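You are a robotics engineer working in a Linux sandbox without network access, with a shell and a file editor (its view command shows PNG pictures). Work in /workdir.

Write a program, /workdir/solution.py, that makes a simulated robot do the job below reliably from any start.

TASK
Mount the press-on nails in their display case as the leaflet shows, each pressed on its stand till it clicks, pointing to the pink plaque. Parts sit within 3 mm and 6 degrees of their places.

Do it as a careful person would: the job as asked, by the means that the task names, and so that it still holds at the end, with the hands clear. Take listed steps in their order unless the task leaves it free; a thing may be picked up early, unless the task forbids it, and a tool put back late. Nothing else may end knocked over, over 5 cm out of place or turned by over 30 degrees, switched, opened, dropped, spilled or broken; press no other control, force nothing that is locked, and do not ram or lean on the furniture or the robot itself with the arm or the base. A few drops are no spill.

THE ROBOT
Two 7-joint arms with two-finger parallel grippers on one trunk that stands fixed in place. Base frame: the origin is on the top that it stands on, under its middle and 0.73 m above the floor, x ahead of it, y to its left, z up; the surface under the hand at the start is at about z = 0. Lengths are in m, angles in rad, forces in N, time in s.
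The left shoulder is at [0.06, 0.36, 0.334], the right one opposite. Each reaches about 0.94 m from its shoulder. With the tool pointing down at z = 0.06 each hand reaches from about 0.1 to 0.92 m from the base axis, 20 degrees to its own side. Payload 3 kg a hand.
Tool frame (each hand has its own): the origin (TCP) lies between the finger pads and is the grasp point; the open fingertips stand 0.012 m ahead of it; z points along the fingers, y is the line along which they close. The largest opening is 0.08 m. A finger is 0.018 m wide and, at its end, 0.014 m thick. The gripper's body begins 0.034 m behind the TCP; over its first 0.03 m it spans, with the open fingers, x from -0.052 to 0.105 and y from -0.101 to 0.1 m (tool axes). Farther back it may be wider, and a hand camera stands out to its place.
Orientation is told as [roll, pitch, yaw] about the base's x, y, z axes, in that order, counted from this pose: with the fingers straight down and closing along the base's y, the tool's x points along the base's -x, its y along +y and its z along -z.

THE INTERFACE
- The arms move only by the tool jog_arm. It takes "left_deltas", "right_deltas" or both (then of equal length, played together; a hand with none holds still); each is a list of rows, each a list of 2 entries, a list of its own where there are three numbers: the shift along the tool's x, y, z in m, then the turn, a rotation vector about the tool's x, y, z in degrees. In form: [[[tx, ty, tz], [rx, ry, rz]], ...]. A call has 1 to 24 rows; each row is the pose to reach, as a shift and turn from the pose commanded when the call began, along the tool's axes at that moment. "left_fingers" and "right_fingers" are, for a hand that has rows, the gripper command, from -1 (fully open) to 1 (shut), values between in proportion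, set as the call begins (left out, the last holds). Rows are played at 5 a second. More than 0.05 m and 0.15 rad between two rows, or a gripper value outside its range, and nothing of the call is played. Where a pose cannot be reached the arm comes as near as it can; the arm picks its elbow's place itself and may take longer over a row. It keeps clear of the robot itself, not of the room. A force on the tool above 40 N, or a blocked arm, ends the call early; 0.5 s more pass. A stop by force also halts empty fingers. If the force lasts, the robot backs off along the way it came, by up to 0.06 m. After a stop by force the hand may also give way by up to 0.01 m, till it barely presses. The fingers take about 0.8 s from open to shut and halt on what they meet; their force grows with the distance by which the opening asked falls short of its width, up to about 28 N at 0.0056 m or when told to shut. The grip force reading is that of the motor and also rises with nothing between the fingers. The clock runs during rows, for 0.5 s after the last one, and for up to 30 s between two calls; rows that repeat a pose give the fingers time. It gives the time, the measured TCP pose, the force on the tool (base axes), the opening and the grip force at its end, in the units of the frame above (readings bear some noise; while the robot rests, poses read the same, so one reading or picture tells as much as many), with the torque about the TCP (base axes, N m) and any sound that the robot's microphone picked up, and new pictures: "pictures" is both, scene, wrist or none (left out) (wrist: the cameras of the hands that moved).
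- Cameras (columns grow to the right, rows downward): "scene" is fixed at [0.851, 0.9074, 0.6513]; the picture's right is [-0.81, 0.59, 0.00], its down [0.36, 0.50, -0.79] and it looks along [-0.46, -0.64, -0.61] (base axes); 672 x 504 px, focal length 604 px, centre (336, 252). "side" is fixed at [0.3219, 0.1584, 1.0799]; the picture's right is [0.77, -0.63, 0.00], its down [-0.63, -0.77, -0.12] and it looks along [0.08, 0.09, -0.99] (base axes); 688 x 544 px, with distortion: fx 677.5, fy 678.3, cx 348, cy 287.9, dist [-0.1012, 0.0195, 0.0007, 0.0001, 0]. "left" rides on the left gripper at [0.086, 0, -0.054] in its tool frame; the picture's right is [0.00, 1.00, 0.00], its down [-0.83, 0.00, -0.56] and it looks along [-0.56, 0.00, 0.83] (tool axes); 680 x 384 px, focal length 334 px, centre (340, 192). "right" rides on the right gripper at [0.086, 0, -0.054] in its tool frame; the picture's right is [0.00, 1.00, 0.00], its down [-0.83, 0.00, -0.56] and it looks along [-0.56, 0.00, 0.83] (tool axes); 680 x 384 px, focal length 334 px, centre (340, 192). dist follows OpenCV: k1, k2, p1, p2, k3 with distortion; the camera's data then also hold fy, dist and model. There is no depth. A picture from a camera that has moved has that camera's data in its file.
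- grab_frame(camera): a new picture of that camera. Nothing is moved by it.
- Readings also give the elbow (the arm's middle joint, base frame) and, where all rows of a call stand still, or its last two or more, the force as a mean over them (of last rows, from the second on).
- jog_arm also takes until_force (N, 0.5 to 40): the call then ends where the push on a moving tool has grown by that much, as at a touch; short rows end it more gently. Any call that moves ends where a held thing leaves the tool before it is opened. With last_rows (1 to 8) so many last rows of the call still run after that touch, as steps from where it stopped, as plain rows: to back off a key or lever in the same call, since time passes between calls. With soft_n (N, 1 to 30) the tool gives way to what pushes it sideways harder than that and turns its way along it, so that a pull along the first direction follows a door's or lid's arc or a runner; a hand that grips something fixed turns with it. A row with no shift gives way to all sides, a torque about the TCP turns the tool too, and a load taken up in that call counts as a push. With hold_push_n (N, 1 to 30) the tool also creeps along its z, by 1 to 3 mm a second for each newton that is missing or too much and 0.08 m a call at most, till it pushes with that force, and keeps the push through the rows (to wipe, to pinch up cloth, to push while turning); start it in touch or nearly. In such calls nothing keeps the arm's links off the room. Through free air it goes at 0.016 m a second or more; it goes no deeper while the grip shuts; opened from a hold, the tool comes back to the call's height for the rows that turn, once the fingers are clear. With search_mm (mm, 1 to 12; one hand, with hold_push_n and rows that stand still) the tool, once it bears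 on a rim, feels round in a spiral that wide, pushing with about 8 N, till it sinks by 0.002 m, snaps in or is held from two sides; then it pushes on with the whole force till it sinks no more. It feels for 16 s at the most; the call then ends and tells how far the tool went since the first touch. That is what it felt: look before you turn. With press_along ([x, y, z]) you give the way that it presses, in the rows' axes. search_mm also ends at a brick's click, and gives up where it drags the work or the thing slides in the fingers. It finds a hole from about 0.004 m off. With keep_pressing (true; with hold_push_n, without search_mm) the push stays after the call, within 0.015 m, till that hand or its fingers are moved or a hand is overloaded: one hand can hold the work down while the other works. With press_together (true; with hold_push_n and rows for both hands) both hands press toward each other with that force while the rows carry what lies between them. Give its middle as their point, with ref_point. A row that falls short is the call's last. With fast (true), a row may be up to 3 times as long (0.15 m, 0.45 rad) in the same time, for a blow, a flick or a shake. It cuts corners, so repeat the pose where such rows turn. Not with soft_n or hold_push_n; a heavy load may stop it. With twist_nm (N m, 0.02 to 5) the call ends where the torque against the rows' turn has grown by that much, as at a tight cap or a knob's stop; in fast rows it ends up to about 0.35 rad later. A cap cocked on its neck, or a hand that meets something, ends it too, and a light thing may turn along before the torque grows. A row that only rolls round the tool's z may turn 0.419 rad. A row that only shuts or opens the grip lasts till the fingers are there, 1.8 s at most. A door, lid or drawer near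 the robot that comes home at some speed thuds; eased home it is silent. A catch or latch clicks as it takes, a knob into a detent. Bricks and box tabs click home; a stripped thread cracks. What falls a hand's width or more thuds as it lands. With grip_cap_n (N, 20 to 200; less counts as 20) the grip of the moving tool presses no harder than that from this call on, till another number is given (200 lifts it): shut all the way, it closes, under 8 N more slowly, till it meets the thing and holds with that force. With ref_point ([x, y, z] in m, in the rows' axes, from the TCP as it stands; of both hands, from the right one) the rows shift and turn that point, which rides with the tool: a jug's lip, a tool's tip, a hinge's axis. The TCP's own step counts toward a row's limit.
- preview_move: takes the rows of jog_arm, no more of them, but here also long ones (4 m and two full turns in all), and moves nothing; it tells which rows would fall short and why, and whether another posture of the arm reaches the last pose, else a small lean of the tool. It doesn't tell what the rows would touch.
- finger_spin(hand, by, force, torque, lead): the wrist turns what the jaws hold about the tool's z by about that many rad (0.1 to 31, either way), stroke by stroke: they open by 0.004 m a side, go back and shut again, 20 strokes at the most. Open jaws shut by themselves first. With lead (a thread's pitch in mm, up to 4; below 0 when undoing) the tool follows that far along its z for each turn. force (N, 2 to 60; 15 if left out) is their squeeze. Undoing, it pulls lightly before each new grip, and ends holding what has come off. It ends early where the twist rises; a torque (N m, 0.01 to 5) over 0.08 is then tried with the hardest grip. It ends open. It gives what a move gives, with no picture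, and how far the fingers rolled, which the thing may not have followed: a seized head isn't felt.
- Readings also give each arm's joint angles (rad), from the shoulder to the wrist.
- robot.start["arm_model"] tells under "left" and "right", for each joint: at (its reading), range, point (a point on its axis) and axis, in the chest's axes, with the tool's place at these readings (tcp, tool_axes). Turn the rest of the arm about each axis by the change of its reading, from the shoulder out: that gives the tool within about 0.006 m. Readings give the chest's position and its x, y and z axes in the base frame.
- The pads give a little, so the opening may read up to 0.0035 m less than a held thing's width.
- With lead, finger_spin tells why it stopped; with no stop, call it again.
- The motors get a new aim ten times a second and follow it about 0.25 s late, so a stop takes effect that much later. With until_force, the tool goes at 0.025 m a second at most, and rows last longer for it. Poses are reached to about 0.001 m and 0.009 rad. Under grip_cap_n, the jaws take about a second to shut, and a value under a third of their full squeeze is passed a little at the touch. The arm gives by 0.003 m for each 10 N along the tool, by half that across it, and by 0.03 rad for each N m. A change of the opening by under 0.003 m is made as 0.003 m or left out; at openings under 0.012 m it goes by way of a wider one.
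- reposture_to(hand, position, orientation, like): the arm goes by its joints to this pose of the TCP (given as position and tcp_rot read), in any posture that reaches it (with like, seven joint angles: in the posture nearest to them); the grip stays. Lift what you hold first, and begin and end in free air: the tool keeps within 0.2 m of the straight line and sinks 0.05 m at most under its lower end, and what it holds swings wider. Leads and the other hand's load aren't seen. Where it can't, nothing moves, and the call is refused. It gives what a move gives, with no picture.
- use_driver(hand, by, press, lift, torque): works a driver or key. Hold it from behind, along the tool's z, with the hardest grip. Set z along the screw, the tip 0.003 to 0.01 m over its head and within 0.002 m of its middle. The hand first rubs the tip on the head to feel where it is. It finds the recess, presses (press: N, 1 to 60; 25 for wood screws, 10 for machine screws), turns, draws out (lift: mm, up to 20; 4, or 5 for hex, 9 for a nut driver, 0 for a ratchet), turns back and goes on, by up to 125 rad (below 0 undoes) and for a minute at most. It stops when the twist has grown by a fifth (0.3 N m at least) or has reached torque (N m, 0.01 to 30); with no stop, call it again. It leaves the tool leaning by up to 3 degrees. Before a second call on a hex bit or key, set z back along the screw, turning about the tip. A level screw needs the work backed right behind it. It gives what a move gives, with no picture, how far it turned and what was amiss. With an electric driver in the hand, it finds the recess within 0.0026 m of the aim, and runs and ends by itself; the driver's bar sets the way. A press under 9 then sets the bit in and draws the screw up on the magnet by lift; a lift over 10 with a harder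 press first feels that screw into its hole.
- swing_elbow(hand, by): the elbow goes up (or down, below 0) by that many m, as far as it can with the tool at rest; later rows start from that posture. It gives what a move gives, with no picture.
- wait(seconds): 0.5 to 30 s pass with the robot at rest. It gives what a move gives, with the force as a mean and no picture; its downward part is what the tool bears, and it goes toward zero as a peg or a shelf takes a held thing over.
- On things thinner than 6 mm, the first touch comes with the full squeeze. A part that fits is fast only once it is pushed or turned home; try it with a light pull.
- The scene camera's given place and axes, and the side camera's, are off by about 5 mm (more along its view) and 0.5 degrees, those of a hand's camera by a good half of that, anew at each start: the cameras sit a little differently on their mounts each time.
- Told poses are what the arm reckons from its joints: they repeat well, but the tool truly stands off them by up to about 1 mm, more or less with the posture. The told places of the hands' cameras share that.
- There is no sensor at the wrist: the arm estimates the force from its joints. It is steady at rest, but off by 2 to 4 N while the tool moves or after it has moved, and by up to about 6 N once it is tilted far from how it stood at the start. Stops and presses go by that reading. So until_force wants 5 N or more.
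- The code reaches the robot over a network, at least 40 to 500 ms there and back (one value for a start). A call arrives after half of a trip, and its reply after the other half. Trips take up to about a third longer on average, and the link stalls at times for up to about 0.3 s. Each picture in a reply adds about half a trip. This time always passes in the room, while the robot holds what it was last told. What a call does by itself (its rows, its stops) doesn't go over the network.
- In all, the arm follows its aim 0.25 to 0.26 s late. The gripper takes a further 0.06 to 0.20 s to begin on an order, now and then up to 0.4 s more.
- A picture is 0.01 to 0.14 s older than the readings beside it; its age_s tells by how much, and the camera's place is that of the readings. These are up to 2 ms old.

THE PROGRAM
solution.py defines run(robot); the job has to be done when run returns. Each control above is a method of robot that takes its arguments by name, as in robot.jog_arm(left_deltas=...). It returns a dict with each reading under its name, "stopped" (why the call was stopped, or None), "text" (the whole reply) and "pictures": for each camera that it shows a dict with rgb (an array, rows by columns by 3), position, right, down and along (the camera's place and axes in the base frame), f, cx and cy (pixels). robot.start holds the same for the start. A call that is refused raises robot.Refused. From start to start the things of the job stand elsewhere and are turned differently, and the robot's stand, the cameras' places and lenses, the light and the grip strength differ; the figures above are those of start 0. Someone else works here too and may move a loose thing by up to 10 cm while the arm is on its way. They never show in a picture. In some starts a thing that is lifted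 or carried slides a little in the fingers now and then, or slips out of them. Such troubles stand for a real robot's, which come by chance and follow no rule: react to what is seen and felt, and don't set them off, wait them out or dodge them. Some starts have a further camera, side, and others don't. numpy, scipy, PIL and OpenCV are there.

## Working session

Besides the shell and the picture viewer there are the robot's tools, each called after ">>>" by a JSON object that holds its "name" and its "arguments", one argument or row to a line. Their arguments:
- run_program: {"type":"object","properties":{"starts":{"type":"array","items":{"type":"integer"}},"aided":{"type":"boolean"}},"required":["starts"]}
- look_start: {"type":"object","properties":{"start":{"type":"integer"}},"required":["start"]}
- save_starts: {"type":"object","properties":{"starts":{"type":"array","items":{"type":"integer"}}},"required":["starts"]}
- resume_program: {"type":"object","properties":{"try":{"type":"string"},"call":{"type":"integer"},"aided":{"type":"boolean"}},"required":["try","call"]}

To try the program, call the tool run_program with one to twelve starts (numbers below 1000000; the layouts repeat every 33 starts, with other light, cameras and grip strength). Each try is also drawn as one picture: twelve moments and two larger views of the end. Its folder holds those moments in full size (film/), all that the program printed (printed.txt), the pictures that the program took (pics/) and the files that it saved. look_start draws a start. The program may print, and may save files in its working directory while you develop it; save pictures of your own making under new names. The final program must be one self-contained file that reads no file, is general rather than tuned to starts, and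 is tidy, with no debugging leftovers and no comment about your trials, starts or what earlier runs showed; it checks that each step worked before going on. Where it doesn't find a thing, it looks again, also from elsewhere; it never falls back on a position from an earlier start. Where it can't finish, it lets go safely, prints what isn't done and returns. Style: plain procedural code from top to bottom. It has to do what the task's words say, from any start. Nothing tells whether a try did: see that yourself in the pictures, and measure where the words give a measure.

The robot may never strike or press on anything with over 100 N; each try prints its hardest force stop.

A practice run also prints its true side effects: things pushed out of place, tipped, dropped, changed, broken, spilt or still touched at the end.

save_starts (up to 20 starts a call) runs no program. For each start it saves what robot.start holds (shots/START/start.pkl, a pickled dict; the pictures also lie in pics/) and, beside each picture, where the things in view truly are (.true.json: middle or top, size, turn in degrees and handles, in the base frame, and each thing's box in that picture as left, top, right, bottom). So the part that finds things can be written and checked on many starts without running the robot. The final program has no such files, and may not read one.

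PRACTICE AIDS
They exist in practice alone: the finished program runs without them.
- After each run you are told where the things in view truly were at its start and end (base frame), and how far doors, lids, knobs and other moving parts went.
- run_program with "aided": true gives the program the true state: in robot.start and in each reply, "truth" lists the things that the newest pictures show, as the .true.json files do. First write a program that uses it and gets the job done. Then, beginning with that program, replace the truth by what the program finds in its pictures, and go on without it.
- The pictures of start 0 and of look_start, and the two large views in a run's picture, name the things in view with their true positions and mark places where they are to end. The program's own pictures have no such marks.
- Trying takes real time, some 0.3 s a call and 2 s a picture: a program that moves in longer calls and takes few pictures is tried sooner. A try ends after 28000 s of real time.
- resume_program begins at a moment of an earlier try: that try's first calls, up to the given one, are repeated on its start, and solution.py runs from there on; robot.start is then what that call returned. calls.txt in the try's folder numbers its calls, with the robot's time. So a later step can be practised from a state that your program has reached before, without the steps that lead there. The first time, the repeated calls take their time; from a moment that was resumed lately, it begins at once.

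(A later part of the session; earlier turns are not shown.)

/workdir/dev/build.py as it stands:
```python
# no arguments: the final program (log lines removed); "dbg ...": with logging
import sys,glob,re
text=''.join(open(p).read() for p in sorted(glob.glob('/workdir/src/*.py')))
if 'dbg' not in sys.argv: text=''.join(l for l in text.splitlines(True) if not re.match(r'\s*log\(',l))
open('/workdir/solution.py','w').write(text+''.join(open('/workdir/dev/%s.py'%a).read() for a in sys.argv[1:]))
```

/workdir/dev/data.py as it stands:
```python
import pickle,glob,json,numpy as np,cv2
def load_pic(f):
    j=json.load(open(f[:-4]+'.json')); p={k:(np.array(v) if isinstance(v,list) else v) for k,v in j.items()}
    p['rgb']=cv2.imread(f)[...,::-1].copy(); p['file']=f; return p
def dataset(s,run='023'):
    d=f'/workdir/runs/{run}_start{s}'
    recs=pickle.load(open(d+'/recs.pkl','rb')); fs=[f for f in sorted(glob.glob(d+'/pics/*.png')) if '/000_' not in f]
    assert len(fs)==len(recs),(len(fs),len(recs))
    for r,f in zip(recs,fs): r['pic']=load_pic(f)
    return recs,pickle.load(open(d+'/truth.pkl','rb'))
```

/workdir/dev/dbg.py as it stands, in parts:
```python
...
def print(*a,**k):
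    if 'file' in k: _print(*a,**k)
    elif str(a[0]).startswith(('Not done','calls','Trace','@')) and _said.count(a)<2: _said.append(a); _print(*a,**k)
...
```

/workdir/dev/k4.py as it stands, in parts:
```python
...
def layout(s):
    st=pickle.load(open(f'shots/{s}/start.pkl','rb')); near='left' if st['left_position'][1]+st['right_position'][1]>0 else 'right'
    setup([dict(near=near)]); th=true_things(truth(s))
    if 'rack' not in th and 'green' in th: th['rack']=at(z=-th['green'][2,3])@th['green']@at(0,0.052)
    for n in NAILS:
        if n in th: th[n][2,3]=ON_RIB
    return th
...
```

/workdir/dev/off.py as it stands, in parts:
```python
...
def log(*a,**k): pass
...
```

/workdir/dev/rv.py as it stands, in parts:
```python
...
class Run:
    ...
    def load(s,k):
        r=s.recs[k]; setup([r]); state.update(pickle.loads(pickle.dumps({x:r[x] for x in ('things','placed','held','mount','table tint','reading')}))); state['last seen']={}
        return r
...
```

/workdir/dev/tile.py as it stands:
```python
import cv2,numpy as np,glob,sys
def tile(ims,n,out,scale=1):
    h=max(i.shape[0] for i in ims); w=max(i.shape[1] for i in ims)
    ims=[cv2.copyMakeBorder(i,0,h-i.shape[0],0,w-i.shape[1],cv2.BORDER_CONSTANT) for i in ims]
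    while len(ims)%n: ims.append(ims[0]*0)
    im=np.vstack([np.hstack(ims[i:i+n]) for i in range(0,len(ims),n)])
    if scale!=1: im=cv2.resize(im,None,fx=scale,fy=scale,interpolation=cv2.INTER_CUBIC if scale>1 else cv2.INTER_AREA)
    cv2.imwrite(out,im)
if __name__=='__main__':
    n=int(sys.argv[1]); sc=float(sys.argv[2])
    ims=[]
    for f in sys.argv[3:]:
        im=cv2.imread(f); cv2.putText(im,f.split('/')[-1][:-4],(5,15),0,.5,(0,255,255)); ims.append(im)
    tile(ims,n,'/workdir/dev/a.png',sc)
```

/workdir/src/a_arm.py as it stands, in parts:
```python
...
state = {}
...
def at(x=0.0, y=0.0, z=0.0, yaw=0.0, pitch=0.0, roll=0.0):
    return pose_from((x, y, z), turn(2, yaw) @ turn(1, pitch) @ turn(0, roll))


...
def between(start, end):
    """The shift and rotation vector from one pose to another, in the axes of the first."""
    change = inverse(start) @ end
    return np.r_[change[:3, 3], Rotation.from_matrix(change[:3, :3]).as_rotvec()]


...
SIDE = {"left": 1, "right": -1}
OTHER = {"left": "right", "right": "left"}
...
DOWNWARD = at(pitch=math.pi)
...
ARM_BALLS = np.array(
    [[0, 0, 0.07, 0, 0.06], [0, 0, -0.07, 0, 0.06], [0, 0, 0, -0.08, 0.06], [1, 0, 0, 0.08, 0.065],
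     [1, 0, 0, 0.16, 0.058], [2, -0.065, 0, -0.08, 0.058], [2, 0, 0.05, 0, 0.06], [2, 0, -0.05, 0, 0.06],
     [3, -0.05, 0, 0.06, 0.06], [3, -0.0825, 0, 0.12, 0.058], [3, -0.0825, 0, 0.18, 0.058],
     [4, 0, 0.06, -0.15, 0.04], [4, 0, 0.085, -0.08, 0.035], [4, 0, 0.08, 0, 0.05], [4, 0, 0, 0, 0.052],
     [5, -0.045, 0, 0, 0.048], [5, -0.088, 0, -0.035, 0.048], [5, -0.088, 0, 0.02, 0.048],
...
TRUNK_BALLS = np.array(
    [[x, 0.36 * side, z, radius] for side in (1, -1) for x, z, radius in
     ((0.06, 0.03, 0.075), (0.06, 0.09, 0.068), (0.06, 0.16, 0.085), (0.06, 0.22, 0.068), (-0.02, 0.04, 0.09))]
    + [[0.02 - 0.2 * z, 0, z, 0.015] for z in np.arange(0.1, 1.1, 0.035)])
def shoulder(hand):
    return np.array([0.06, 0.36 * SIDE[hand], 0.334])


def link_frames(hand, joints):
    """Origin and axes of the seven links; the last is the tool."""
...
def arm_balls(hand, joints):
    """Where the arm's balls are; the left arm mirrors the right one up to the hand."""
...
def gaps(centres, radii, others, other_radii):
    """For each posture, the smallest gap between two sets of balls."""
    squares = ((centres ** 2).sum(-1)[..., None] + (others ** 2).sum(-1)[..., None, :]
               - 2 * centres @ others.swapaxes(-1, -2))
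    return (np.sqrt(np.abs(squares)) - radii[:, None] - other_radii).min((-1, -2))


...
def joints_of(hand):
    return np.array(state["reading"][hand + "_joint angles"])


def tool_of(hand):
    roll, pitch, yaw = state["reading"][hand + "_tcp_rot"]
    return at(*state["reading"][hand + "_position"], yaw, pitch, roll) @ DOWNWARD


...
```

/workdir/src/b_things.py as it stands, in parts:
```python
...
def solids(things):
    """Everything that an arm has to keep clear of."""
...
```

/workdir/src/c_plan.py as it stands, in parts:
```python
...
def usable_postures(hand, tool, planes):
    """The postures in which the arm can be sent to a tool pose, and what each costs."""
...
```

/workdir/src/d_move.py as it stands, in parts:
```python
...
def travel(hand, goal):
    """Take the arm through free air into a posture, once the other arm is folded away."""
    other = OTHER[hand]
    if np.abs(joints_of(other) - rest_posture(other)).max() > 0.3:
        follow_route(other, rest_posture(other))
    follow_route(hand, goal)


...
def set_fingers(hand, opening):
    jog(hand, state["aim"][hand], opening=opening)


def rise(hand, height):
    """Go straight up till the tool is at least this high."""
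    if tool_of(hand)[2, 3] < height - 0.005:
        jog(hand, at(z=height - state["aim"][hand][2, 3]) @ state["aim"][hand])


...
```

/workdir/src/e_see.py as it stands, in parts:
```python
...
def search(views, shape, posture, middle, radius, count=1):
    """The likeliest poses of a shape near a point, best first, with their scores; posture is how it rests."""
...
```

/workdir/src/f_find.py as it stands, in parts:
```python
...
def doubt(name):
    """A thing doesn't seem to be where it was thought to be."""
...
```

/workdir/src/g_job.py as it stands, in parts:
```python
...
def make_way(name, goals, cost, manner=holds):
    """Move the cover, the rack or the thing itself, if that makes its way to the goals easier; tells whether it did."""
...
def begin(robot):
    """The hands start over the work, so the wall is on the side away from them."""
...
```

```bash
cd /workdir && sed -n '662,720p' runs/040_start994/log.txt | cut -c1-330 | grep -v picture | head -36; cat dev/k7.py dev/k4.py | head -50
```

```text
# make way white 16.0 -> 14.3 white
# plan white right cost 9.3 lean -0.00
359 reposture_to r {'position': [0.139, 0.089, 0.127], 'like': [1.66, 0.179, -0.257, 2.417, 0.063, 0.733, 0.08]} -> 768.4 [0.1389, 0.0894, 0.1273] [-0.03, 0.177, 1.27] F [1.7, 0.0, 0.3] w 0.0119 [1.62, 0.178, -0.215, 2.419, 0.049, 0.73, 0.091] []
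360 reposture_to r {'position': [0.251, 0.112, 0.136], 'like': [0.276, 0.393, 0.967, 2.323, -0.977, 0.796, -1.005]} -> 771.5 [0.2514, 0.1119, 0.1353] [0.014, 0.318, 2.981] F [0.9, -2.0, -0.2] w 0.0119 [0.297, 0.387, 0.946, 2.321, -0.962, 0.792, -1.012] []
361 reposture_to r {'position': [0.046, 0.161, 0.121], 'like': [0.432, 0.679, 1.147, 2.258, -0.918, 0.805, -1.168]} -> 773.1 [0.0447, 0.1615, 0.1214] [0.0, 0.002, -2.901] F [0.9, 0.6, -0.4] w 0.0119 [0.443, 0.665, 1.136, 2.26, -0.904, 0.794, -1.175] []
362 jog_arm r {'right_deltas': (2, [[0.0, 0.0, 0.0], [0.0, 0.0, 0.0]]), 'right_fingers': 0.397} -> 774.5 [0.0451, 0.1614, 0.1213] [0.0, 0.0, -2.903] F [1.0, 0.8, -0.4] w 0.0238 [0.442, 0.665, 1.136, 2.26, -0.904, 0.792, -1.175] []
# fits white ['0.74', '0.53']
# confirm white agreement 0.74 moved [-1.7 0.8 -0.0 mm -0.0 0.0 -2.0 deg] | err 0.1 0.0 0.2 yaw -0 tilt 0 true tilt 0
364 jog_arm r {'right_deltas': (5, [[-0.0008, 0.0017, 0.07], [-0.0009, 0.0006, 2.0417]]), 'until_force': 12} -> 776.6 [0.0454, 0.1604, 0.1045] [0.0, 0.0, -2.918] F [1.3, 0.0, 1.4] w 0.0238 [0.48, 0.686, 1.084, 2.257, -0.939, 0.768, -1.138] ["right hand out of reach, approached as far as the arm can: row 2 (row 2: the arm would m
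# TROUBLE white nail the right hand fell short: out of reach
365 jog_arm r {'right_deltas': (2, [[0.0, 0.0, -0.0155], [0.0, 0.0, 0.0]])} -> 777.8 [0.0452, 0.1606, 0.1196] [0.0, 0.0, -2.918] F [0.9, -0.4, -0.3] w 0.0238 [0.447, 0.661, 1.127, 2.264, -0.902, 0.785, -1.159] []
# make way white 20.0 -> 14.5 white
# plan white right cost 9.5 lean 0.15
366 reposture_to r {'position': [0.19, 0.199, 0.192], 'like': [0.367, 0.381, 0.996, 2.216, -0.75, 0.644, -0.538]} -> 785.4 [0.1906, 0.1988, 0.1918] [-0.218, 0.014, 2.428] F [0.6, 1.0, -1.8] w 0.0238 [0.374, 0.38, 0.99, 2.215, -0.745, 0.644, -0.539] []
367 reposture_to r {'position': [0.046, 0.16, 0.121], 'like': [0.597, 0.49, 0.938, 2.293, -0.423, 0.633, 1.632]} -> 789.3 [0.0459, 0.1597, 0.1215] [-0.002, 0.152, 0.208] F [0.2, 1.9, 1.2] w 0.0238 [0.595, 0.492, 0.941, 2.292, -0.422, 0.637, 1.628] []
368 jog_arm r {'right_deltas': (2, [[0.0, 0.0, 0.0], [0.0, 0.0, 0.0]]), 'right_fingers': 0.397} -> 790.5 [0.046, 0.1598, 0.1215] [0.0, 0.152, 0.209] F [0.2, 2.0, 1.3] w 0.0238 [0.593, 0.492, 0.941, 2.292, -0.424, 0.635, 1.627] []
# fits white ['0.81', '0.62']
# confirm white agreement 0.81 moved [0.3 0.8 -0.0 mm 0.0 -0.0 0.4 deg] | err -0.7 0.2 0.2 yaw 0 tilt 0 true tilt 0
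370 jog_arm r {'right_deltas': (5, [[-0.0097, 0.0003, 0.0694], [0.0591, 0.0021, -0.402]]), 'until_force': 12} -> 792.2 [0.0451, 0.1597, 0.1109] [-0.002, 0.152, 0.209] F [1.5, -0.5, 1.2] w 0.0238 [0.621, 0.513, 0.908, 2.288, -0.447, 0.616, 1.642] ["right hand out of reach, approached as far as the arm can: row 1 (row 1: the arm w
# TROUBLE white nail the right hand fell short: out of reach
371 jog_arm r {'right_deltas': (2, [[0.0014, -0.0, -0.009], [0.0, 0.0, 0.0]])} -> 793.4 [0.045, 0.1596, 0.1196] [0.0, 0.152, 0.209] F [1.1, -1.6, 0.9] w 0.0238 [0.602, 0.494, 0.932, 2.292, -0.424, 0.632, 1.628] []
# make way white 20.1 -> 14.6 white
# plan white right cost 9.6 lean -0.15
372 reposture_to r {'position': [0.309, 0.156, 0.204], 'like': [0.331, 0.293, 0.798, 2.176, -0.299, 0.692, -0.726]} -> 803.1 [0.3093, 0.1567, 0.2042] [-0.058, -0.068, 2.056] F [2.5, -0.9, 1.2] w 0.0238 [0.318, 0.298, 0.812, 2.175, -0.304, 0.693, -0.728] []
373 reposture_to r {'position': [0.045, 0.16, 0.121], 'like': [0.603, 0.488, 0.934, 2.292, -0.419, 0.633, -1.518]} -> 805.2 [0.0446, 0.1598, 0.1211] [0.002, -0.145, -2.927] F [0.1, -1.0, 0.3] w 0.0238 [0.597, 0.494, 0.941, 2.29, -0.438, 0.639, -1.504] []
374 jog_arm r {'right_deltas': (2, [[0.0, 0.0, 0.0], [0.0, 0.0, 0.0]]), 'right_fingers': 0.397} -> 806.3 [0.0449, 0.1599, 0.1212] [0.002, -0.146, -2.932] F [0.2, -1.1, 0.1] w 0.0238 [0.595, 0.494, 0.942, 2.29, -0.436, 0.637, -1.503] []
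# fits white ['0.76', '0.51']
# confirm white agreement 0.76 moved [-0.3 -0.8 -0.1 mm -0.0 0.0 -0.5 deg] | err 0.2 0.1 0.1 yaw -0 tilt 0 true tilt 0
376 jog_arm r {'right_deltas': (5, [[0.0113, 0.0003, 0.0691], [0.0714, 0.0042, 0.4824]]), 'until_force': 12} -> 808.1 [0.0449, 0.1601, 0.1123] [0.002, -0.146, -2.932] F [0.9, 0.1, 0.7] w 0.0238 [0.618, 0.513, 0.915, 2.288, -0.459, 0.621, -1.491] ["right hand out of reach, approached as far as the arm can: row 1 (row 1: the arm w
# TROUBLE white nail the right hand fell short: out of reach
377 jog_arm r {'right_deltas': (2, [[-0.0011, 0.0, -0.0076], [0.0, 0.0, 0.0]])} -> 809.2 [0.0447, 0.1598, 0.1196] [0.002, -0.145, -2.93] F [1.0, -0.3, 0.4] w 0.0238 [0.599, 0.497, 0.937, 2.29, -0.442, 0.635, -1.499] []
# make way white 20.0 -> 15.1 white
# plan white left cost 10.0 lean -0.15
378 reposture_to r {'position': [0.251, 0.063, 0.118], 'like': [0.409, 0.325, 0.738, 2.331, -0.366, 0.85, -1.285]} -> 815.9 [0.2514, 0.0631, 0.1188] [0.243, 0.052, 2.719] F [-0.8, 0.1, 1.1] w 0.0238 [0.407, 0.325, 0.74, 2.33, -0.361, 0.85, -1.288] []
379 reposture_to r {'position': [0.324, -0.32, 0.331], 'like': [0.15, -0.95, 0.0, 2.85, 0.0, 1.25, -0.6]} -> 818.9 [0.3242, -0.3204, 0.3306] [0.002, 0.009, 0.751] F [2.1, -1.3, -0.8] w 0.0238 [0.15, -0.949, 0.002, 2.852, -0.003, 1.248, -0.597] []
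380 reposture_to l {'position': [0.497, 0.297, 0.167], 'like': [-0.161, -0.056, 0.262, 2.694, -1.031, 0.29, 0.101]} -> 822.0 [0.4972, 0.2962, 0.1665] [0.438, -0.017, -0.974] F [-1.1, 1.0, -2.5] w 0.0795 [-0.257, -0.056, 0.358, 2.693, -1.037, 0.286, 0.11] []
from k6 import *
import k6,off
def upto(s,stopname):
    th=layout(s); state['things']=th; state['home']=dict(th); k6.out=[]
    arrange_base()
    for _ in range(40):
        try:
            if not steps_left(): break
            work_on(*steps_left()[0][1:])
        except Trouble as e: print(e); break
    return th
def why(hand,tool,planes,opening):
    way=[at(z=r)@tool for r in (0,.03,.06)]
    fi=ball_gap(way,finger_balls(opening),planes); hb=ball_gap(way,HAND_BALLS,planes)
    o='fi %.3f hb %.3f'%(fi,hb)
    for t in (tool,HOVER@tool):
        j=postures(hand,t); j=j[np.abs(j[:,2])<1.5]
        if not len(j): o+=' | no ik'; continue
        sl=np.minimum(j-LOW,HIGH-j).min(1); own=own_gap(hand,j,rest_posture(OTHER[hand])); rm=room_gap(hand,j,planes)
        k=np.minimum(np.minimum(sl/.14,own/.028),1+(rm-.003)/.02).argmax(); o+=' | sl %.2f own %.3f room %.3f'%(sl[k],own[k],rm[k])
    return o
from off import *
from lay import truth
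import os; os.chdir('/workdir')
def layout(s):
    st=pickle.load(open(f'shots/{s}/start.pkl','rb')); near='left' if st['left_position'][1]+st['right_position'][1]>0 else 'right'
    setup([dict(near=near)]); th=true_things(truth(s))
    if 'rack' not in th and 'green' in th: th['rack']=at(z=-th['green'][2,3])@th['green']@at(0,0.052)
    for n in NAILS:
        if n in th: th[n][2,3]=ON_RIB
    return th
def f(p): return '%s%.1f'%(p[1][0],p[0]) if len(p)>1 else '----'
if __name__=='__main__':
  for s in range(int(sys.argv[1]),33,2):
    th=layout(s); out=[]; t0=time.time(); base=th['base']; st=[n for n in th if 'stand' in n]
    pl=solids(without(th,*st))
    out+=['%.1f'%min(e+cheapest(h,alike('stand',th[n]),hold,solids(without(th,n)),w)[0] for h in SIDE for e,hold,w in holds(n)) for n in st]+['|']
    for k in range(5):
        out.append('%.1f'%min(e+cheapest(h,alike('stand',base@seat(k)),hold,pl,.018)[0] for h in SIDE for e,hold,w in holds('stand')))
    th=without(th,*st); th.update({'stand %d'%k:base@seat(k) for k in range(5)}); out.append('|')
    for n in NAILS:
        if n not in th: out.append('?'); continue
        g=goal_of(n,base); p=plan_transfer(n,g,th); o=f(p)
        if len(p)==1:
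            o='('+f(plan_transfer(n,g,without(th,'cover')))+' '+f(plan_transfer(n,th[n],without(th,'cover')))+' '+f(plan_transfer(n,g,{**without(th,'cover'),n:g}))+')'
        out.append(o); th[n]=g
    out+=['|',f(plan_transfer('cover',goal_of('cover',base),th)) if 'cover' in th else '?']
    print(s,state['near'][0],*out,'%.0fs'%(time.time()-t0),flush=True)
```

>>> {"name": "look_start", "arguments": {
  "start": 4
}}

```text
time: 0.0
left_position: [0.4469, 0.5012, 0.3376]
left_tcp_rot: [0.0, 0.002, 0.0]
left_wrist_force: [0.0, 0.0, 0.0]
left_torque: [0.0, 0.0, 0.0]
left_width: 0.08
left_grasp_force: 0.0
left_joint angles: [-0.353, -0.417, 0.002, 2.487, 0.002, 1.073, -0.351]
left_elbow: [0.0111, 0.3421, 0.656]
right_position: [0.5524, 0.0925, 0.3506]
right_tcp_rot: [0.0, -0.002, 0.0]
right_wrist_force: [0.0, 0.0, 0.0]
right_torque: [0.0, 0.0, 0.0]
right_width: 0.08
right_grasp_force: 0.0
right_joint angles: [0.675, 0.367, 0.082, 1.524, -0.031, 1.251, 0.763]
right_elbow: [0.204, -0.236, 0.6]
chest position: [-0.0002, 0.0, 0.334]
chest axes: [[1.0, 0.0, 0.0], [0.0, 1.0, 0.0], [0.0, 0.0, 1.0]]
pictures: runs/041_start4/pics/000_scene.png, runs/041_start4/pics/000_right.png, runs/041_start4/pics/000_left.png, runs/041_start4/pics/000_side.png
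```

View /workdir/runs/041_start4/pics/000_side.png

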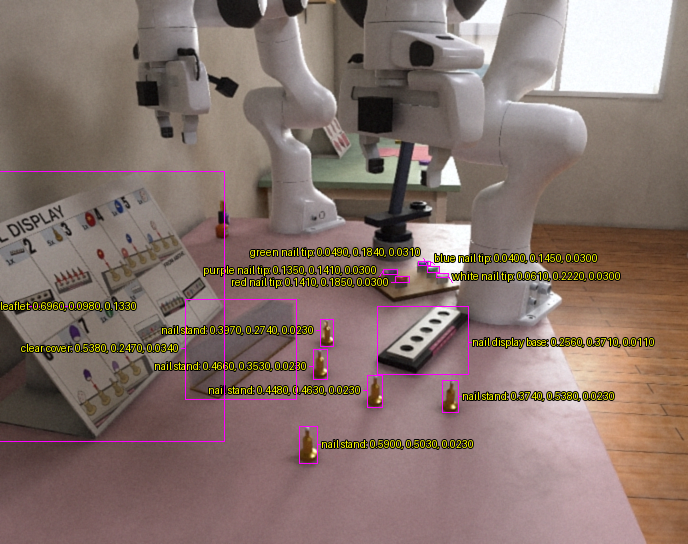

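```bash
cd /workdir && grep -h "out of reach, appr" runs/040_start994/log.txt | sed 's/.*-> //' | cut -c1-420 | head; grep -n "plan white\|make way\|TROUBLE\|plan rack" runs/038_start4/log.txt | head -20;  grep -A8 "plan white" runs/038_start4/log.txt | cut -c1-260 | head -12
```

```text
776.6 [0.0454, 0.1604, 0.1045] [0.0, 0.0, -2.918] F [1.3, 0.0, 1.4] w 0.0238 [0.48, 0.686, 1.084, 2.257, -0.939, 0.768, -1.138] ["right hand out of reach, approached as far as the arm can: row 2 (row 2: the arm would meet the robot's body; short by 0.013 m and 0.017 rad)"]
792.2 [0.0451, 0.1597, 0.1109] [-0.002, 0.152, 0.209] F [1.5, -0.5, 1.2] w 0.0238 [0.621, 0.513, 0.908, 2.288, -0.447, 0.616, 1.642] ["right hand out of reach, approached as far as the arm can: row 1 (row 1: the arm would meet the robot's body; short by 0.005 m and 0.0 rad)"]
808.1 [0.0449, 0.1601, 0.1123] [0.002, -0.146, -2.932] F [0.9, 0.1, 0.7] w 0.0238 [0.618, 0.513, 0.915, 2.288, -0.459, 0.621, -1.491] ["right hand out of reach, approached as far as the arm can: row 1 (row 1: the arm would meet the robot's body; short by 0.006 m and 0.0 rad)"]
828.7 [0.0462, 0.1602, 0.1113] [-0.003, -0.152, -2.936] F [0.7, 1.5, 0.6] w 0.0244 [0.963, -0.016, 0.33, 2.854, -2.676, -0.353, 1.054] ["left hand out of reach, approached as far as the arm can: row 1 (row 1: the arm would meet the robot's body; short by 0.006 m and 0.0 rad)"]
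844.5 [0.0455, 0.1598, 0.1128] [0.002, 0.15, 0.201] F [0.5, 1.0, 0.1] w 0.0244 [1.18, -0.021, 0.124, 2.852, -2.69, -0.353, -2.065] ["left hand out of reach, approached as far as the arm can: row 1 (row 1: the arm would meet the robot's body; short by 0.007 m and 0.0 rad)"]
1157.0 [0.2848, 0.347, 0.1604] [0.007, 0.004, 0.765] F [0.6, 0.6, 0.4] w 0.0541 [0.52, 1.435, 1.482, 1.243, -1.405, 1.525, 0.988] ['right hand out of reach, approached as far as the arm can: row 3 (row 3: the arm would meet the other arm; short by 0.003 m and 0.035 rad)']
1167.8 [0.2915, 0.3464, 0.1604] [0.014, 0.01, -2.574] F [2.8, 0.7, -2.2] w 0.0541 [0.531, 1.389, 1.424, 1.232, -1.365, 1.504, -1.967] ['right hand out of reach, approached as far as the arm can: row 3 (row 3: the arm would meet the other arm; short by 0.006 m and 0.087 rad)']
1176.7 [0.2858, 0.3461, 0.1612] [0.007, 0.0, 0.77] F [2.5, -1.2, 0.0] w 0.0541 [0.525, 1.351, 1.379, 1.255, -1.297, 1.456, 0.974] ['right hand out of reach, approached as far as the arm can: row 3 (row 3: the arm would meet the other arm; short by 0.005 m and 0.035 rad)']
197:# TROUBLE stand in hole 3 the stand 0 slipped out of the fingers
327:# TROUBLE stand in hole 4 the stand 3 doesn't go in
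353:# make way stand 1 5.4 -> 3.6 stand 1
374:# TROUBLE stand in hole 5 the stand 1 slipped out of the fingers
394:# make way stand 1 inf -> 30.0 None
583:# make way blue inf -> 5.7 rack
584:# plan rack right cost 2.9 lean 0.25
621:# TROUBLE blue nail the place for the blue is out of reach
711:# make way blue 6.3 -> 3.2 cover
772:# TROUBLE blue nail the fingers didn't get the blue
801:# make way blue inf -> 30.0 None
860:# TROUBLE blue nail the left hand fell short: out of reach
861:# TROUBLE blue nail there is no clear way for the left arm
892:# TROUBLE blue nail can't find the blue
943:# TROUBLE blue nail can't find the blue
952:# TROUBLE blue nail there is no clear way for the left arm
```

```bash
cd /workdir/dev && cat > body.py <<'EOF'
from off import *
ok={'left':[],'right':[]}; bad=[]
for f in sorted(glob.glob('/workdir/runs/0[2-9]*/log.txt')):
    for l in open(f):
        m=re.match(r'\d+ (jog_arm|reposture_to) ([lr]) .* w (\S+) (\[[^\]]*\]) (\[.*)',l)
        if not m: continue
        h='left' if m[2]=='l' else 'right'
        try: j=np.array(eval(m[4]))
        except: continue
        if j.shape!=(7,): continue
        if 'would meet' in m[5]: bad.append((f.split('/')[-2],h,j,re.search(r'would meet ([^;)]*)',m[5])[1]))
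        else: ok[h].append(j)
def parts(h,J):
    c,r=arm_balls(h,J),ARM_BALLS[:,4]; o={}
    for nm,s in (('ownbox',1),('othbox',-1)):
        out=(np.abs(c-(0.019,0.36*s*SIDE[h],0.07))-(0.113,0.095,0.07)).clip(0)
        o[nm]=(np.linalg.norm(out,axis=-1)-r)[:,13:].min(1)
        col=np.array([[.06,.36*s*SIDE[h],z] for z in (.16,.19,.22)])
        o[nm[:3]+'col']=gaps(c[:,13:],r[13:],col,np.full(3,.06))
    o['mast']=gaps(c[:,4:],r[4:],TRUNK_BALLS[10:,:3],TRUNK_BALLS[10:,3])
    o['self']=gaps(c[:,13:],r[13:],c[:,:5],r[:5])
    return o
for run,h,j,w in bad:
    o=parts(h,j[None]); print(run,h[0],w[:16].ljust(16),link_frames(h,j)[6][0].round(2),' '.join('%s %.0f'%(k,1000*v[0]) for k,v in o.items() if v[0]<.06))
for h in ok:
    o=parts(h,np.array(ok[h])); print(h,len(ok[h]),{k:np.sort(v*1000)[[0,3,10,30,100]].round().tolist() for k,v in o.items()})
EOF
python3 body.py | uniq | cut -c1-330 | head -60
```

```text
028_start16 r the robot's body [ 0.17 -0.19  0.12] ownbox 19 owncol 24 self 24
028_start16 r the robot's body [ 0.16 -0.2   0.12] ownbox 28 owncol 45 self 19
028_start16 r the robot's body [ 0.16 -0.21  0.12] ownbox 24 owncol 35 self 14
028_start16 r the robot's body [ 0.16 -0.21  0.12] ownbox 26 self 15
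028_start16 r the robot's body [ 0.16 -0.21  0.13] ownbox 25 owncol 38 self 16
028_start16 r the robot's body [ 0.25 -0.32  0.12] ownbox 31 owncol 24 self 24
028_start16 r the robot's body [ 0.25 -0.32  0.13] ownbox 34 owncol 45 self 18
028_start16 r the robot's body [ 0.23 -0.33  0.12] ownbox 31 owncol 25 self 11
028_start16 r the robot's body [ 0.24 -0.32  0.12] self 15
028_start16 r the robot's body [ 0.24 -0.32  0.12] ownbox 29 owncol 39 self 17
028_start16 l the other arm    [ 0.14 -0.2   0.13] othbox 20 othcol 2
028_start16 l the robot's body [ 0.13 -0.21  0.12] othbox 19 othcol 19
028_start16 l the other arm    [ 0.14 -0.21  0.13] othbox 24 othcol 53
028_start16 l the other arm    [ 0.14 -0.21  0.12] othbox 19 othcol 22
028_start16 l the other arm    [ 0.13 -0.21  0.12] othbox 18 othcol 21
028_start16 r the robot's body [ 0.09 -0.06  0.13] mast -3
028_start16 r the robot's body [ 0.07 -0.05  0.12] mast 3
028_start16 r the robot's body [ 0.07 -0.05  0.12] mast 5
028_start16 l the robot's body [0.11 0.   0.12] mast -4
028_start16 l the robot's body [ 0.14 -0.    0.13] mast 3
033_start0 r the robot's body [0.09 0.23 0.11] othbox 6 othcol 32 mast 54
033_start6 r the robot's body [0.23 0.27 0.12] othbox 15 othcol 42
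033_start6 r the robot's body [0.23 0.27 0.12] othbox 14 othcol 42
033_start6 r the robot's body [0.23 0.27 0.12] othbox 14 othcol 40
033_start6 r the robot's body [0.23 0.27 0.11] othbox 14 othcol 42
033_start6 r the robot's body [0.23 0.27 0.12] othbox 14 othcol 42
033_start6 r the robot's body [0.23 0.27 0.12] othbox 15 othcol 42
033_start6 r the robot's body [0.23 0.27 0.11] othbox 14 othcol 42
033_start6 r the robot's body [0.23 0.27 0.12] othbox 14 othcol 41
033_start6 r the robot's body [0.23 0.27 0.12] othbox 15 othcol 42
033_start6 r the robot's body [0.23 0.27 0.12] othbox 14 othcol 41
033_start6 r the robot's body [0.23 0.27 0.12] othbox 14 othcol 42
033_start6 r the robot's body [0.23 0.27 0.11] othbox 14 othcol 43
033_start6 r the robot's body [0.23 0.27 0.12] othbox 14 othcol 42
033_start8 l the robot's body [ 0.11 -0.24  0.09] othbox -1 othcol 40 mast 43
033_start8 l the robot's body [ 0.12 -0.25  0.09] othbox -1 othcol 40
033_start8 l the robot's body [ 0.12 -0.25  0.12] othbox 16 othcol 41
033_start8 l the robot's body [ 0.11 -0.24  0.09] othbox -3 othcol 40
033_start8 l the robot's body [ 0.11 -0.25  0.09] othbox -3 othcol 39
037_start13 r the robot's body [0.25 0.15 0.17] othbox 60 mast 3
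037_start13 r the robot's body [0.25 0.16 0.17] mast 3
038_start15 l the other arm    [ 0.22 -0.32  0.12] othbox 54
038_start2 r the other arm    [0.3  0.11 0.11] 
038_start4 l the robot's body [-0.1  -0.04  0.21] mast 18
038_start8 r the robot's body [ 0.11 -0.25  0.12] ownbox 27 owncol 46 self 43
038_start9 l the other arm    [ 0.25 -0.29  0.15] othbox 57 othcol 48
038_start9 l the other arm    [ 0.28 -0.34  0.14] 
039_start16 l the other arm    [ 0.19 -0.32  0.12] othbox 42 othcol 44
039_start16 r the robot's body [ 0.17 -0.32  0.03] ownbox 17 owncol 37
039_start18 r the robot's body [ 0.18 -0.38  0.11] ownbox 35 owncol 47 self 44
039_start23 r the robot's body [0.25 0.36 0.12] othbox 29 othcol 32
039_start23 r the robot's body [0.25 0.36 0.12] othbox 29 othcol 33
039_start23 r the robot's body [0.25 0.36 0.12] othbox 30 othcol 33
039_start26 l the other arm    [ 0.25 -0.32  0.1 ] 
039_start26 l the other arm    [ 0.25 -0.32  0.08] othbox 55
039_start27 l the robot's body [0.23 0.26 0.11] ownbox 31 owncol 44 self 21
040_start1010 r the other arm    [0.27 0.32 0.18] 
040_start1013 r the robot's body [0.25 0.35 0.12] othbox 30 othcol 36
040_start1013 r the robot's body [0.25 0.35 0.12] othbox 30 othcol 35
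040_start1013 r the robot's body [0.25 0.35 0.12] othbox 31 othcol 35
```

```bash
cd /workdir/dev && cat > body2.py <<'EOF'
exec(open('body.py').read().split('def parts')[0])
from scipy.optimize import lsq_linear
# link boxes in my link axes (right arm): link index, low, high
BOX={'l1':(0,(-.055,-.129,-.192),(.055,.055,.055)),'l2':(1,(-.055,-.055,-.055),(.055,.129,.194)),
 'l3':(2,(-.137,-.055,-.121),(.055,.111,.055)),'l4':(3,(-.1376,-.111,-.055),(.055,.055,.124)),
 'l5':(4,(-.055,-.055,-.265),(.055,.13,.052)),'l6':(5,(-.132,-.056,-.082),(.048,.044,.051)),
 'l7':(6,(-.044,-.044,-.155),(.044,.088,-.1)),'hand':(6,(-.032,-.102,-.126),(.032,.102,-.034)),
 'blk':(6,(-.052,-.025,-.09),(-.03,.025,-.034)),'cam':(6,(.06,-.021,-.085),(.115,.021,-.04))}
def obbs(h,j):
    F=link_frames(h,j); o={}
    for k,(i,lo,hi) in BOX.items():
        m=np.array([1,1 if i==6 else -SIDE[h],1]); lo,hi=np.array(lo),np.array(hi)
        o[k]=(F[i][0]+F[i][1]@((lo+hi)/2*m),F[i][1],(hi-lo)/2)
    o['l0']=(np.array([.019,.36*SIDE[h],.07]),np.eye(3),np.array([.113,.095,.07])); return o
def dist(a,b):
    r=lsq_linear(np.c_[a[1]*a[2],-b[1]*b[2]],b[0]-a[0],(-1,1),method='bvls'); return math.sqrt(2*r.cost)
if __name__=='__main__':
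  last=None
  for run,h,j,w in bad:
    st=pickle.load(open('/workdir/shots/%d/start.pkl'%(int(run.split('start')[1])%33),'rb')); near='left' if st['left_position'][1]+st['right_position'][1]>0 else 'right'
    me,ot=obbs(h,j),obbs(OTHER[h],np.array(REST[OTHER[h]==near])); d={}
    if gaps(arm_balls(h,j[None])[:,4:],ARM_BALLS[4:,4],TRUNK_BALLS[10:,:3],TRUNK_BALLS[10:,3])[0]<.02: continue
    for a in ('l4','l5','l6','l7','hand','blk','cam'):
        if 'body' in w:
            d[a+'-o0']=dist(me[a],ot['l0'])
            for b in ('l0','l1','l2')[:2 if a in('l4','l5') else 3]: d[a+'-'+b]=dist(me[a],me[b])
        else:
            for b in BOX: d[a+'-o'+b]=dist(me[a],ot[b])
    p,R=link_frames(h,j)[6]; s=sorted(d,key=d.get)[:4]
    key=(run,h,s[0],round(d[s[0]]*300))
    if key!=last: print(run[1:],h[0],w[4:9],p.round(2),'z',R[:,2].round(1),' '.join('%s %.0f'%(k,1000*d[k]) for k in s))
    last=key
EOF
python3 body2.py | cut -c1-200 | head -70
```

```text
28_start16 r robot [ 0.17 -0.19  0.12] z [ 0. -0. -1.] cam-l1 0 l6-l1 0 l7-l1 18 l5-l1 20
28_start16 r robot [ 0.16 -0.2   0.12] z [ 0. -0. -1.] l6-l2 0 l7-l2 0 hand-l2 16 hand-l0 19
28_start16 r robot [ 0.16 -0.21  0.12] z [-0. -0. -1.] l7-l1 0 l6-l1 0 blk-l1 0 hand-l1 8
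28_start16 r robot [ 0.25 -0.32  0.12] z [-0.  0. -1.] cam-l1 0 l6-l1 0 l7-l1 18 l5-l1 20
28_start16 r robot [ 0.25 -0.32  0.13] z [ 0. -0. -1.] l7-l2 0 l6-l2 0 hand-l2 15 hand-l0 21
28_start16 r robot [ 0.23 -0.33  0.12] z [-0. -0. -1.] l6-l2 0 hand-l1 0 l7-l1 2 l7-l2 8
28_start16 r robot [ 0.24 -0.32  0.12] z [ 0.  0. -1.] l6-l1 0 blk-l1 0 l7-l1 0 hand-l1 9
28_start16 r robot [ 0.24 -0.32  0.12] z [ 0.  0. -1.] hand-l1 0 l7-l1 0 l6-l1 0 blk-l1 9
28_start16 l other [ 0.14 -0.2   0.13] z [-0. -0. -1.] cam-ol1 0 l6-ol2 7 l7-ol2 19 hand-ol2 31
28_start16 l robot [ 0.13 -0.21  0.12] z [ 0.  0. -1.] hand-o0 18 cam-o0 30 blk-o0 66 l7-o0 84
28_start16 l other [ 0.14 -0.21  0.13] z [-0.  0. -1.] l7-ol2 0 l6-ol2 12 hand-ol2 25 l6-ol1 30
28_start16 l other [ 0.14 -0.21  0.12] z [ 0.  0. -1.] hand-ol1 7 l6-ol2 11 l7-ol2 18 hand-ol2 27
28_start16 l other [ 0.13 -0.21  0.12] z [-0. -0. -1.] hand-ol1 3 l6-ol2 12 hand-ol2 24 l7-ol2 24
33_start0 r robot [0.09 0.23 0.11] z [-0.1  0.1 -1. ] hand-o0 6 blk-o0 10 cam-o0 71 l7-o0 73
33_start6 r robot [0.23 0.27 0.12] z [ 0.   0.2 -1. ] hand-o0 7 blk-o0 73 l7-o0 91 cam-o0 93
33_start8 l robot [ 0.11 -0.24  0.09] z [ 0.  -0.4 -0.9] blk-o0 0 hand-o0 6 l7-o0 66 cam-o0 92
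33_start8 l robot [ 0.12 -0.25  0.09] z [-0.3 -0.3 -0.9] hand-o0 0 blk-o0 0 l7-o0 57 cam-o0 74
33_start8 l robot [ 0.12 -0.25  0.12] z [-0.3 -0.3 -0.9] hand-o0 14 blk-o0 22 cam-o0 72 l7-o0 80
33_start8 l robot [ 0.11 -0.24  0.09] z [-0.1 -0.4 -0.9] blk-o0 0 hand-o0 1 l7-o0 62 cam-o0 86
33_start8 l robot [ 0.11 -0.25  0.09] z [-0.2 -0.4 -0.9] hand-o0 0 blk-o0 0 l7-o0 59 cam-o0 79
38_start15 l other [ 0.22 -0.32  0.12] z [-0.2  0.1 -1. ] l5-ol2 0 l6-ol2 8 l7-ol2 11 hand-ol2 42
38_start2 r other [0.3  0.11 0.11] z [ 0.1 -0.4 -0.9] l6-ohand 0 l6-oblk 5 l5-ol2 40 l5-ohand 45
38_start8 r robot [ 0.11 -0.25  0.12] z [-0.6 -0.6 -0.5] cam-l2 7 hand-l0 23 cam-l1 35 blk-l0 43
38_start9 l other [ 0.25 -0.29  0.15] z [-0.1  0.2 -1. ] l5-ol2 0 hand-ol2 6 l6-ol2 20 l7-ol2 23
38_start9 l other [ 0.28 -0.34  0.14] z [ 0.  0. -1.] l7-ol2 0 l5-ol2 0 hand-ol2 13 l6-ol2 31
39_start16 l other [ 0.19 -0.32  0.12] z [-0.4 -0.  -0.9] l5-ol2 0 l6-ol2 15 l7-ol2 16 hand-ol2 39
39_start16 r robot [ 0.17 -0.32  0.03] z [-0.8 -0.2 -0.5] cam-l0 12 cam-l1 32 hand-l0 35 l5-l1 64
39_start16 r robot [ 0.17 -0.32  0.03] z [-0.8 -0.2 -0.5] cam-l0 12 cam-l1 32 hand-l0 35 l5-l1 64
39_start18 r robot [ 0.18 -0.38  0.11] z [-0.8  0.4 -0.5] hand-l1 0 cam-l1 0 hand-l0 30 l7-l1 41
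39_start23 r robot [0.25 0.36 0.12] z [-0.   0.3 -1. ] hand-o0 17 l5-o0 92 blk-o0 94 l7-o0 98
39_start26 l other [ 0.25 -0.32  0.1 ] z [-0.2  0.1 -1. ] l5-ol2 0 l7-ol2 19 l6-ol2 25 hand-ol1 43
39_start27 l robot [0.23 0.26 0.11] z [ 0. -0. -1.] l6-l2 3 hand-l0 8 l7-l2 19 hand-l1 34
40_start1010 r other [0.27 0.32 0.18] z [-0.  0. -1.] hand-ol2 0 l5-ol2 0 l7-ol2 24 l6-ol2 27
40_start1013 r robot [0.25 0.35 0.12] z [ 0.   0.3 -1. ] hand-o0 20 l5-o0 93 blk-o0 97 l7-o0 98
40_start1016 r robot [ 0.1  -0.24  0.12] z [-0.4 -0.8 -0.5] cam-l2 11 hand-l0 25 cam-l1 37 blk-l0 47
40_start1016 l other [ 0.31 -0.36  0.12] z [-0. -0. -1.] l5-ol2 0 l7-ol2 57 l6-ol2 60 hand-ol2 61
40_start1016 l other [ 0.27 -0.29  0.19] z [ 0. -0. -1.] hand-ol2 0 l5-ol2 0 l7-ol2 40 l6-ol2 42
40_start994 r robot [0.05 0.16 0.1 ] z [ 0.  0. -1.] hand-o0 0 cam-o0 62 l7-o0 83 blk-o0 87
40_start994 l robot [0.05 0.16 0.11] z [-0.1 -0.  -1. ] hand-l0 0 hand-l1 19 hand-l2 39 l7-l2 53
40_start994 r other [0.28 0.35 0.16] z [-0.  0. -1.] l5-ol2 0 l7-ol2 0 hand-ol2 4 cam-ol2 32
```

```bash
cd /workdir && grep -n "# plan\|make way\|TROUBLE" runs/039_start16/log.txt | cut -c1-120 | head -50; cd dev; python3 - <<'EOF'
from k4 import *
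for s in (16,8,15,26,9,4,0):
    th=layout(s); c=shoulder(state['near'])[:2]
    print(s,state['near'][0],' '.join('%s(%.3f,%.3f|%.3f)'%(n[0]+n[-1],*th[n][:2,3],np.linalg.norm(th[n][:2,3]-c)) for n in th if np.linalg.norm(th[n][:2,3]-c)<.26))
EOF
```

```text
70:# plan stand 0 right cost 0.7 lean -0.00
109:# plan stand 2 left cost 0.9 lean -0.00
161:# plan stand 1 left cost 2.3 lean -0.25
204:# plan stand 3 left cost 1.6 lean 0.25
246:# make way stand 4 7.8 -> 7.8 None
247:# plan stand 4 left cost 7.8 lean -0.45
253:# TROUBLE stand in hole 5 the left hand fell short: out of reach
254:# make way stand 4 8.4 -> 8.4 None
255:# plan stand 4 right cost 8.4 lean 1.00
275:# TROUBLE stand in hole 5 the right hand fell short: out of reach
302:# plan red right cost 0.6 lean -0.00
373:# plan blue right cost 0.7 lean -0.00
461:# plan white right cost 2.2 lean -0.00
564:# plan purple right cost 2.5 lean 0.30
691:# TROUBLE purple nail the purple nail didn't click
727:# TROUBLE purple nail the stand 3 isn't in its place
745:# plan stand 3 right cost 2.3 lean -0.42
788:# plan stand 3 left cost 1.0 lean -0.00
831:# plan purple left cost 1.0 lean -0.00
882:# plan green right cost 3.0 lean 0.45
1026:# TROUBLE green nail the green nail didn't click
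1061:# TROUBLE green nail the stand 4 isn't in its place
1100:# plan stand 4 left cost 1.1 lean -0.00
1145:# plan green right cost 0.0 lean -0.00
1155:# plan green right cost 0.0 lean -0.00
1217:# plan green right cost 0.2 lean -0.00
1279:# plan green right cost 0.2 lean -0.00
1286:# plan green left cost 0.9 lean -0.00
1351:# plan cover right cost 0.9 lean -0.00
16 r s0(0.220,-0.172|0.247) s3(0.169,-0.324|0.115) s4(0.092,-0.114|0.248)
8 r s0(0.182,-0.271|0.151) s1(0.114,-0.247|0.125) s3(0.274,-0.302|0.222)
15 r s0(0.202,-0.326|0.146) s3(0.153,-0.167|0.214) s4(0.124,-0.237|0.139)
26 r be(0.244,-0.321|0.188) s0(0.083,-0.156|0.205) s3(0.100,-0.242|0.125)
9 r s2(0.293,-0.423|0.241) cr(0.153,-0.266|0.132)
4 l be(0.256,0.371|0.196) rd(0.141,0.185|0.193) be(0.040,0.145|0.216) we(0.061,0.222|0.138) pe(0.135,0.141|0.231) gn(0.049,0.184|0.176) rk(0.100,0.172|0.192)
0 l be(0.269,0.308|0.215) rd(0.136,0.153|0.221) be(0.029,0.176|0.187) we(0.090,0.229|0.134) pe(0.107,0.120|0.245) gn(0.059,0.204|0.156) rk(0.094,0.166|0.197)
```

```bash
cd /workdir && ls shots/16/pics | head; cat dev/tile.py; ls dev | tr '\n' ' '
```

```text
000_left.json
000_left.png
000_left.true.json
000_right.json
000_right.png
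000_right.true.json
000_scene.json
000_scene.png
000_scene.true.json
000_side.json
import cv2,numpy as np,glob,sys
def tile(ims,n,out,scale=1):
    h=max(i.shape[0] for i in ims); w=max(i.shape[1] for i in ims)
    ims=[cv2.copyMakeBorder(i,0,h-i.shape[0],0,w-i.shape[1],cv2.BORDER_CONSTANT) for i in ims]
    while len(ims)%n: ims.append(ims[0]*0)
    im=np.vstack([np.hstack(ims[i:i+n]) for i in range(0,len(ims),n)])
    if scale!=1: im=cv2.resize(im,None,fx=scale,fy=scale,interpolation=cv2.INTER_CUBIC if scale>1 else cv2.INTER_AREA)
    cv2.imwrite(out,im)
if __name__=='__main__':
    n=int(sys.argv[1]); sc=float(sys.argv[2])
    ims=[]
    for f in sys.argv[3:]:
        im=cv2.imread(f); cv2.putText(im,f.split('/')[-1][:-4],(5,15),0,.5,(0,255,255)); ims.append(im)
    tile(ims,n,'/workdir/dev/a.png',sc)
a.png ask.py ask2.py b.png body.py body2.py build.py col.py data.py dbg.py drops.py ed.py ev.sh exp2.py exp_drop.py exp_flip.py exp_gap.py exp_hand.py exp_ins.py exp_nail.py exp_ref.py exp_resume.py exp_skip.py exp_snap.py exp_survey.py fake.py g1.py g2.py g3.py g4.py g5.py g6.py g7.py g8.py g9.py gp.py gr.py h1.py h10.py h11.py h12.py h2.py h3.py h4.py h5.py h6.py h7.py h8.py h9.py hist.py it.py k1.py k2.py k3.py k4.py k5.py k6.py k7.py kin.py lay.png lay.py leafs.py lg.sh lib0.py lib1.py ln.sh m0.png m12.png m18.png m24.png m30.png m6.png mont.py mont2.py off.py ortho.py ov.py pa.py plot.py pole.py probe.py ps.py ps2.py pt.py pv.py rv.py s0.png s12.png s24.png sf.py sn.py st.py summ.py summ.txt t1.py t2.py t3.py t4.py t5.py t6.py t6b.py t7.py tile.py tilts.py tr.sh tri.py u1.py u2.py u3.py u4.py u5.py zoom.py zz.py 
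```

```bash
cd /workdir
cat > dev/exp_body.py <<'EOF'

# ---- development only: map what the robot counts as meeting itself
def _run(robot):
    begin(robot)
    for hand in SIDE: rise(hand,.34)
    rng=np.random.default_rng(int(1e6*sum(robot.start['pictures']['scene']['position']))%99991); near=state['near']; c=shoulder(near)*(1,1,0); out=[]; t0=time.time()
    for hand in (near,OTHER[near]):
        set_fingers(hand,.03); n=0; t0=time.time()
        for _ in range(3000):
            if n>=70 or time.time()-t0>500: break
            phi=rng.uniform(-1.6,.6)*SIDE[near]; d=np.array([math.cos(phi),math.sin(phi),0]); R=.3
            rot=at(0,0,0,rng.uniform(-3.14,3.14),rng.choice([0,0,rng.uniform(-.5,1.05),rng.uniform(-.5,1.05)]))@DOWNWARD
            if rot[:3,2]@d>.2: continue
            j,cost=usable_postures(hand,at(*(c+R*d)[:2],.16)@rot,solids({}))
            if not len(j) or cost.min()>6: continue
            try: travel(hand,j[(cost+rng.uniform(0,1.5,len(j))).argmin()])
            except Trouble: continue
            n+=1; P=[at(*(c+r*d)[:2],z)@rot for z in (.13,.09,.055,.02) for r in (R,.04,R)][:-1]
            rows=[between(tool_of(hand),p) for p in P]
            try: r=robot.r.preview_move(**{hand+'_deltas':[[x[:3].tolist(),[0,0,0]] for x in rows]})
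            except robot.Refused as e: print('@',e); continue
            out.append(dict(hand=hand,near=near,j=joints_of(hand),oj=joints_of(OTHER[hand]),tool=tool_of(hand),P=P,text=r['text']))
            pickle.dump(out,open('body.pkl','wb'))
    print('@',len(out),out[-1]['text'][:900])
EOF
python3 dev/build.py dbg exp_body
```

```text
(no output)
```

>>> {"name": "run_program", "arguments": {
  "starts": [10,30]
}}

```text
start 10: the program ran to its end; ended at 685 s after 359 calls; force stops 0; side effects: none; picture: runs/042_start10/film.png
truly, at the start (base frame, m): nail display base middle [0.335, 0.227, 0.011], turned -142.0 degrees; nail stand middle [0.38, 0.43, 0.023], turned -101.0 degrees; nail stand middle [0.422, 0.347, 0.023], turned 30.0 degrees; nail stand middle [0.538, 0.453, 0.023], turned 38.0 degrees; nail stand middle [0.589, 0.326, 0.023], turned -153.0 degrees; nail stand middle [0.484, 0.084, 0.023], turned -94.0 degrees; clear cover middle [0.63, 0.277, 0.034], turned -132.0 degrees; red nail tip middle [0.301, -0.035, 0.03], turned -120.0 degrees; blue nail tip middle [0.192, -0.043, 0.03], turned -120.0 degrees; white nail tip middle [0.236, 0.024, 0.03], turned 60.0 degrees; purple nail tip middle [0.282, -0.075, 0.03], turned 60.0 degrees; green nail tip middle [0.212, -0.009, 0.031], turned -120.0 degrees; leaflet middle [0.591, -0.036, 0.133], turned -144.0 degrees
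truly, at the end (base frame, m): nail display base middle [0.335, 0.227, 0.011], turned -142.0 degrees; nail stand middle [0.38, 0.43, 0.023], turned -101.0 degrees; nail stand middle [0.422, 0.347, 0.023], turned 30.0 degrees; nail stand middle [0.538, 0.453, 0.023], turned 38.0 degrees; nail stand middle [0.589, 0.326, 0.023], turned -153.0 degrees; nail stand middle [0.484, 0.084, 0.023], turned -94.0 degrees; clear cover middle [0.63, 0.277, 0.034], turned -132.0 degrees; red nail tip middle [0.301, -0.035, 0.03], turned -120.0 degrees; blue nail tip middle [0.192, -0.043, 0.03], turned -120.0 degrees; white nail tip middle [0.236, 0.024, 0.03], turned 60.0 degrees; purple nail tip middle [0.282, -0.075, 0.03], turned 60.0 degrees; green nail tip middle [0.212, -0.009, 0.031], turned -120.0 degrees; nail drying block middle [0.257, -0.035, 0.016], turned -120.0 degrees; leaflet middle [0.591, -0.036, 0.133], turned -144.0 degrees
@ 140 right hand would fall short: row 2, 3, 5, 6, 8, 9, 11 (row 2: the arm would meet the other arm; short by 0.153 m and 0.0 rad; no clear posture reaches the last pose from here)
calls 219 pics 0 real 527 cpu 9

start 30: the program ran to its end; ended at 658 s after 348 calls; force stops 0; side effects: none; picture: runs/042_start30/film.png
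truly, at the start (base frame, m): nail display base middle [0.312, 0.002, 0.011], turned -77.0 degrees; nail stand middle [0.299, -0.174, 0.023], turned 78.0 degrees; nail stand middle [0.226, -0.154, 0.023], turned 4.0 degrees; nail stand middle [0.123, -0.154, 0.023], turned -104.0 degrees; nail stand middle [0.104, 0.0, 0.023], turned -84.0 degrees; nail stand middle [0.167, -0.225, 0.023], turned 169.0 degrees; clear cover middle [0.496, -0.188, 0.034], turned 137.0 degrees; red nail tip middle [0.51, -0.344, 0.03], turned -50.0 degrees; blue nail tip middle [0.481, -0.449, 0.03], turned -50.0 degrees; white nail tip middle [0.432, -0.386, 0.03], turned 130.0 degrees; purple nail tip middle [0.541, -0.375, 0.03], turned 130.0 degrees; green nail tip middle [0.455, -0.418, 0.031], turned -50.0 degrees; leaflet middle [0.688, -0.016, 0.133], turned -50.0 degrees; nail drying block middle [0.495, -0.385, 0.016], turned -50.0 degrees
truly, at the end (base frame, m): nail display base middle [0.312, 0.002, 0.011], turned -77.0 degrees; nail stand middle [0.299, -0.174, 0.023], turned 78.0 degrees; nail stand middle [0.226, -0.154, 0.023], turned 4.0 degrees; nail stand middle [0.123, -0.154, 0.023], turned -104.0 degrees; nail stand middle [0.104, 0.0, 0.023], turned -84.0 degrees; nail stand middle [0.167, -0.225, 0.023], turned 169.0 degrees; clear cover middle [0.496, -0.188, 0.034], turned 137.0 degrees; red nail tip middle [0.51, -0.344, 0.03], turned -50.0 degrees; blue nail tip middle [0.481, -0.449, 0.03], turned -50.0 degrees; white nail tip middle [0.432, -0.386, 0.03], turned 130.0 degrees; purple nail tip middle [0.541, -0.375, 0.03], turned 130.0 degrees; green nail tip middle [0.455, -0.418, 0.031], turned -50.0 degrees; nail drying block middle [0.495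, -0.385, 0.016], turned -50.0 degrees
@ 140 left hand would fall short: row 2, 3, 5, 6, 8, 9, 11 (row 2: the arm would meet the other arm; short by 0.092 m and 0.0 rad; no clear posture reaches the last pose from here)
calls 208 pics 0 real 512 cpu 8
```

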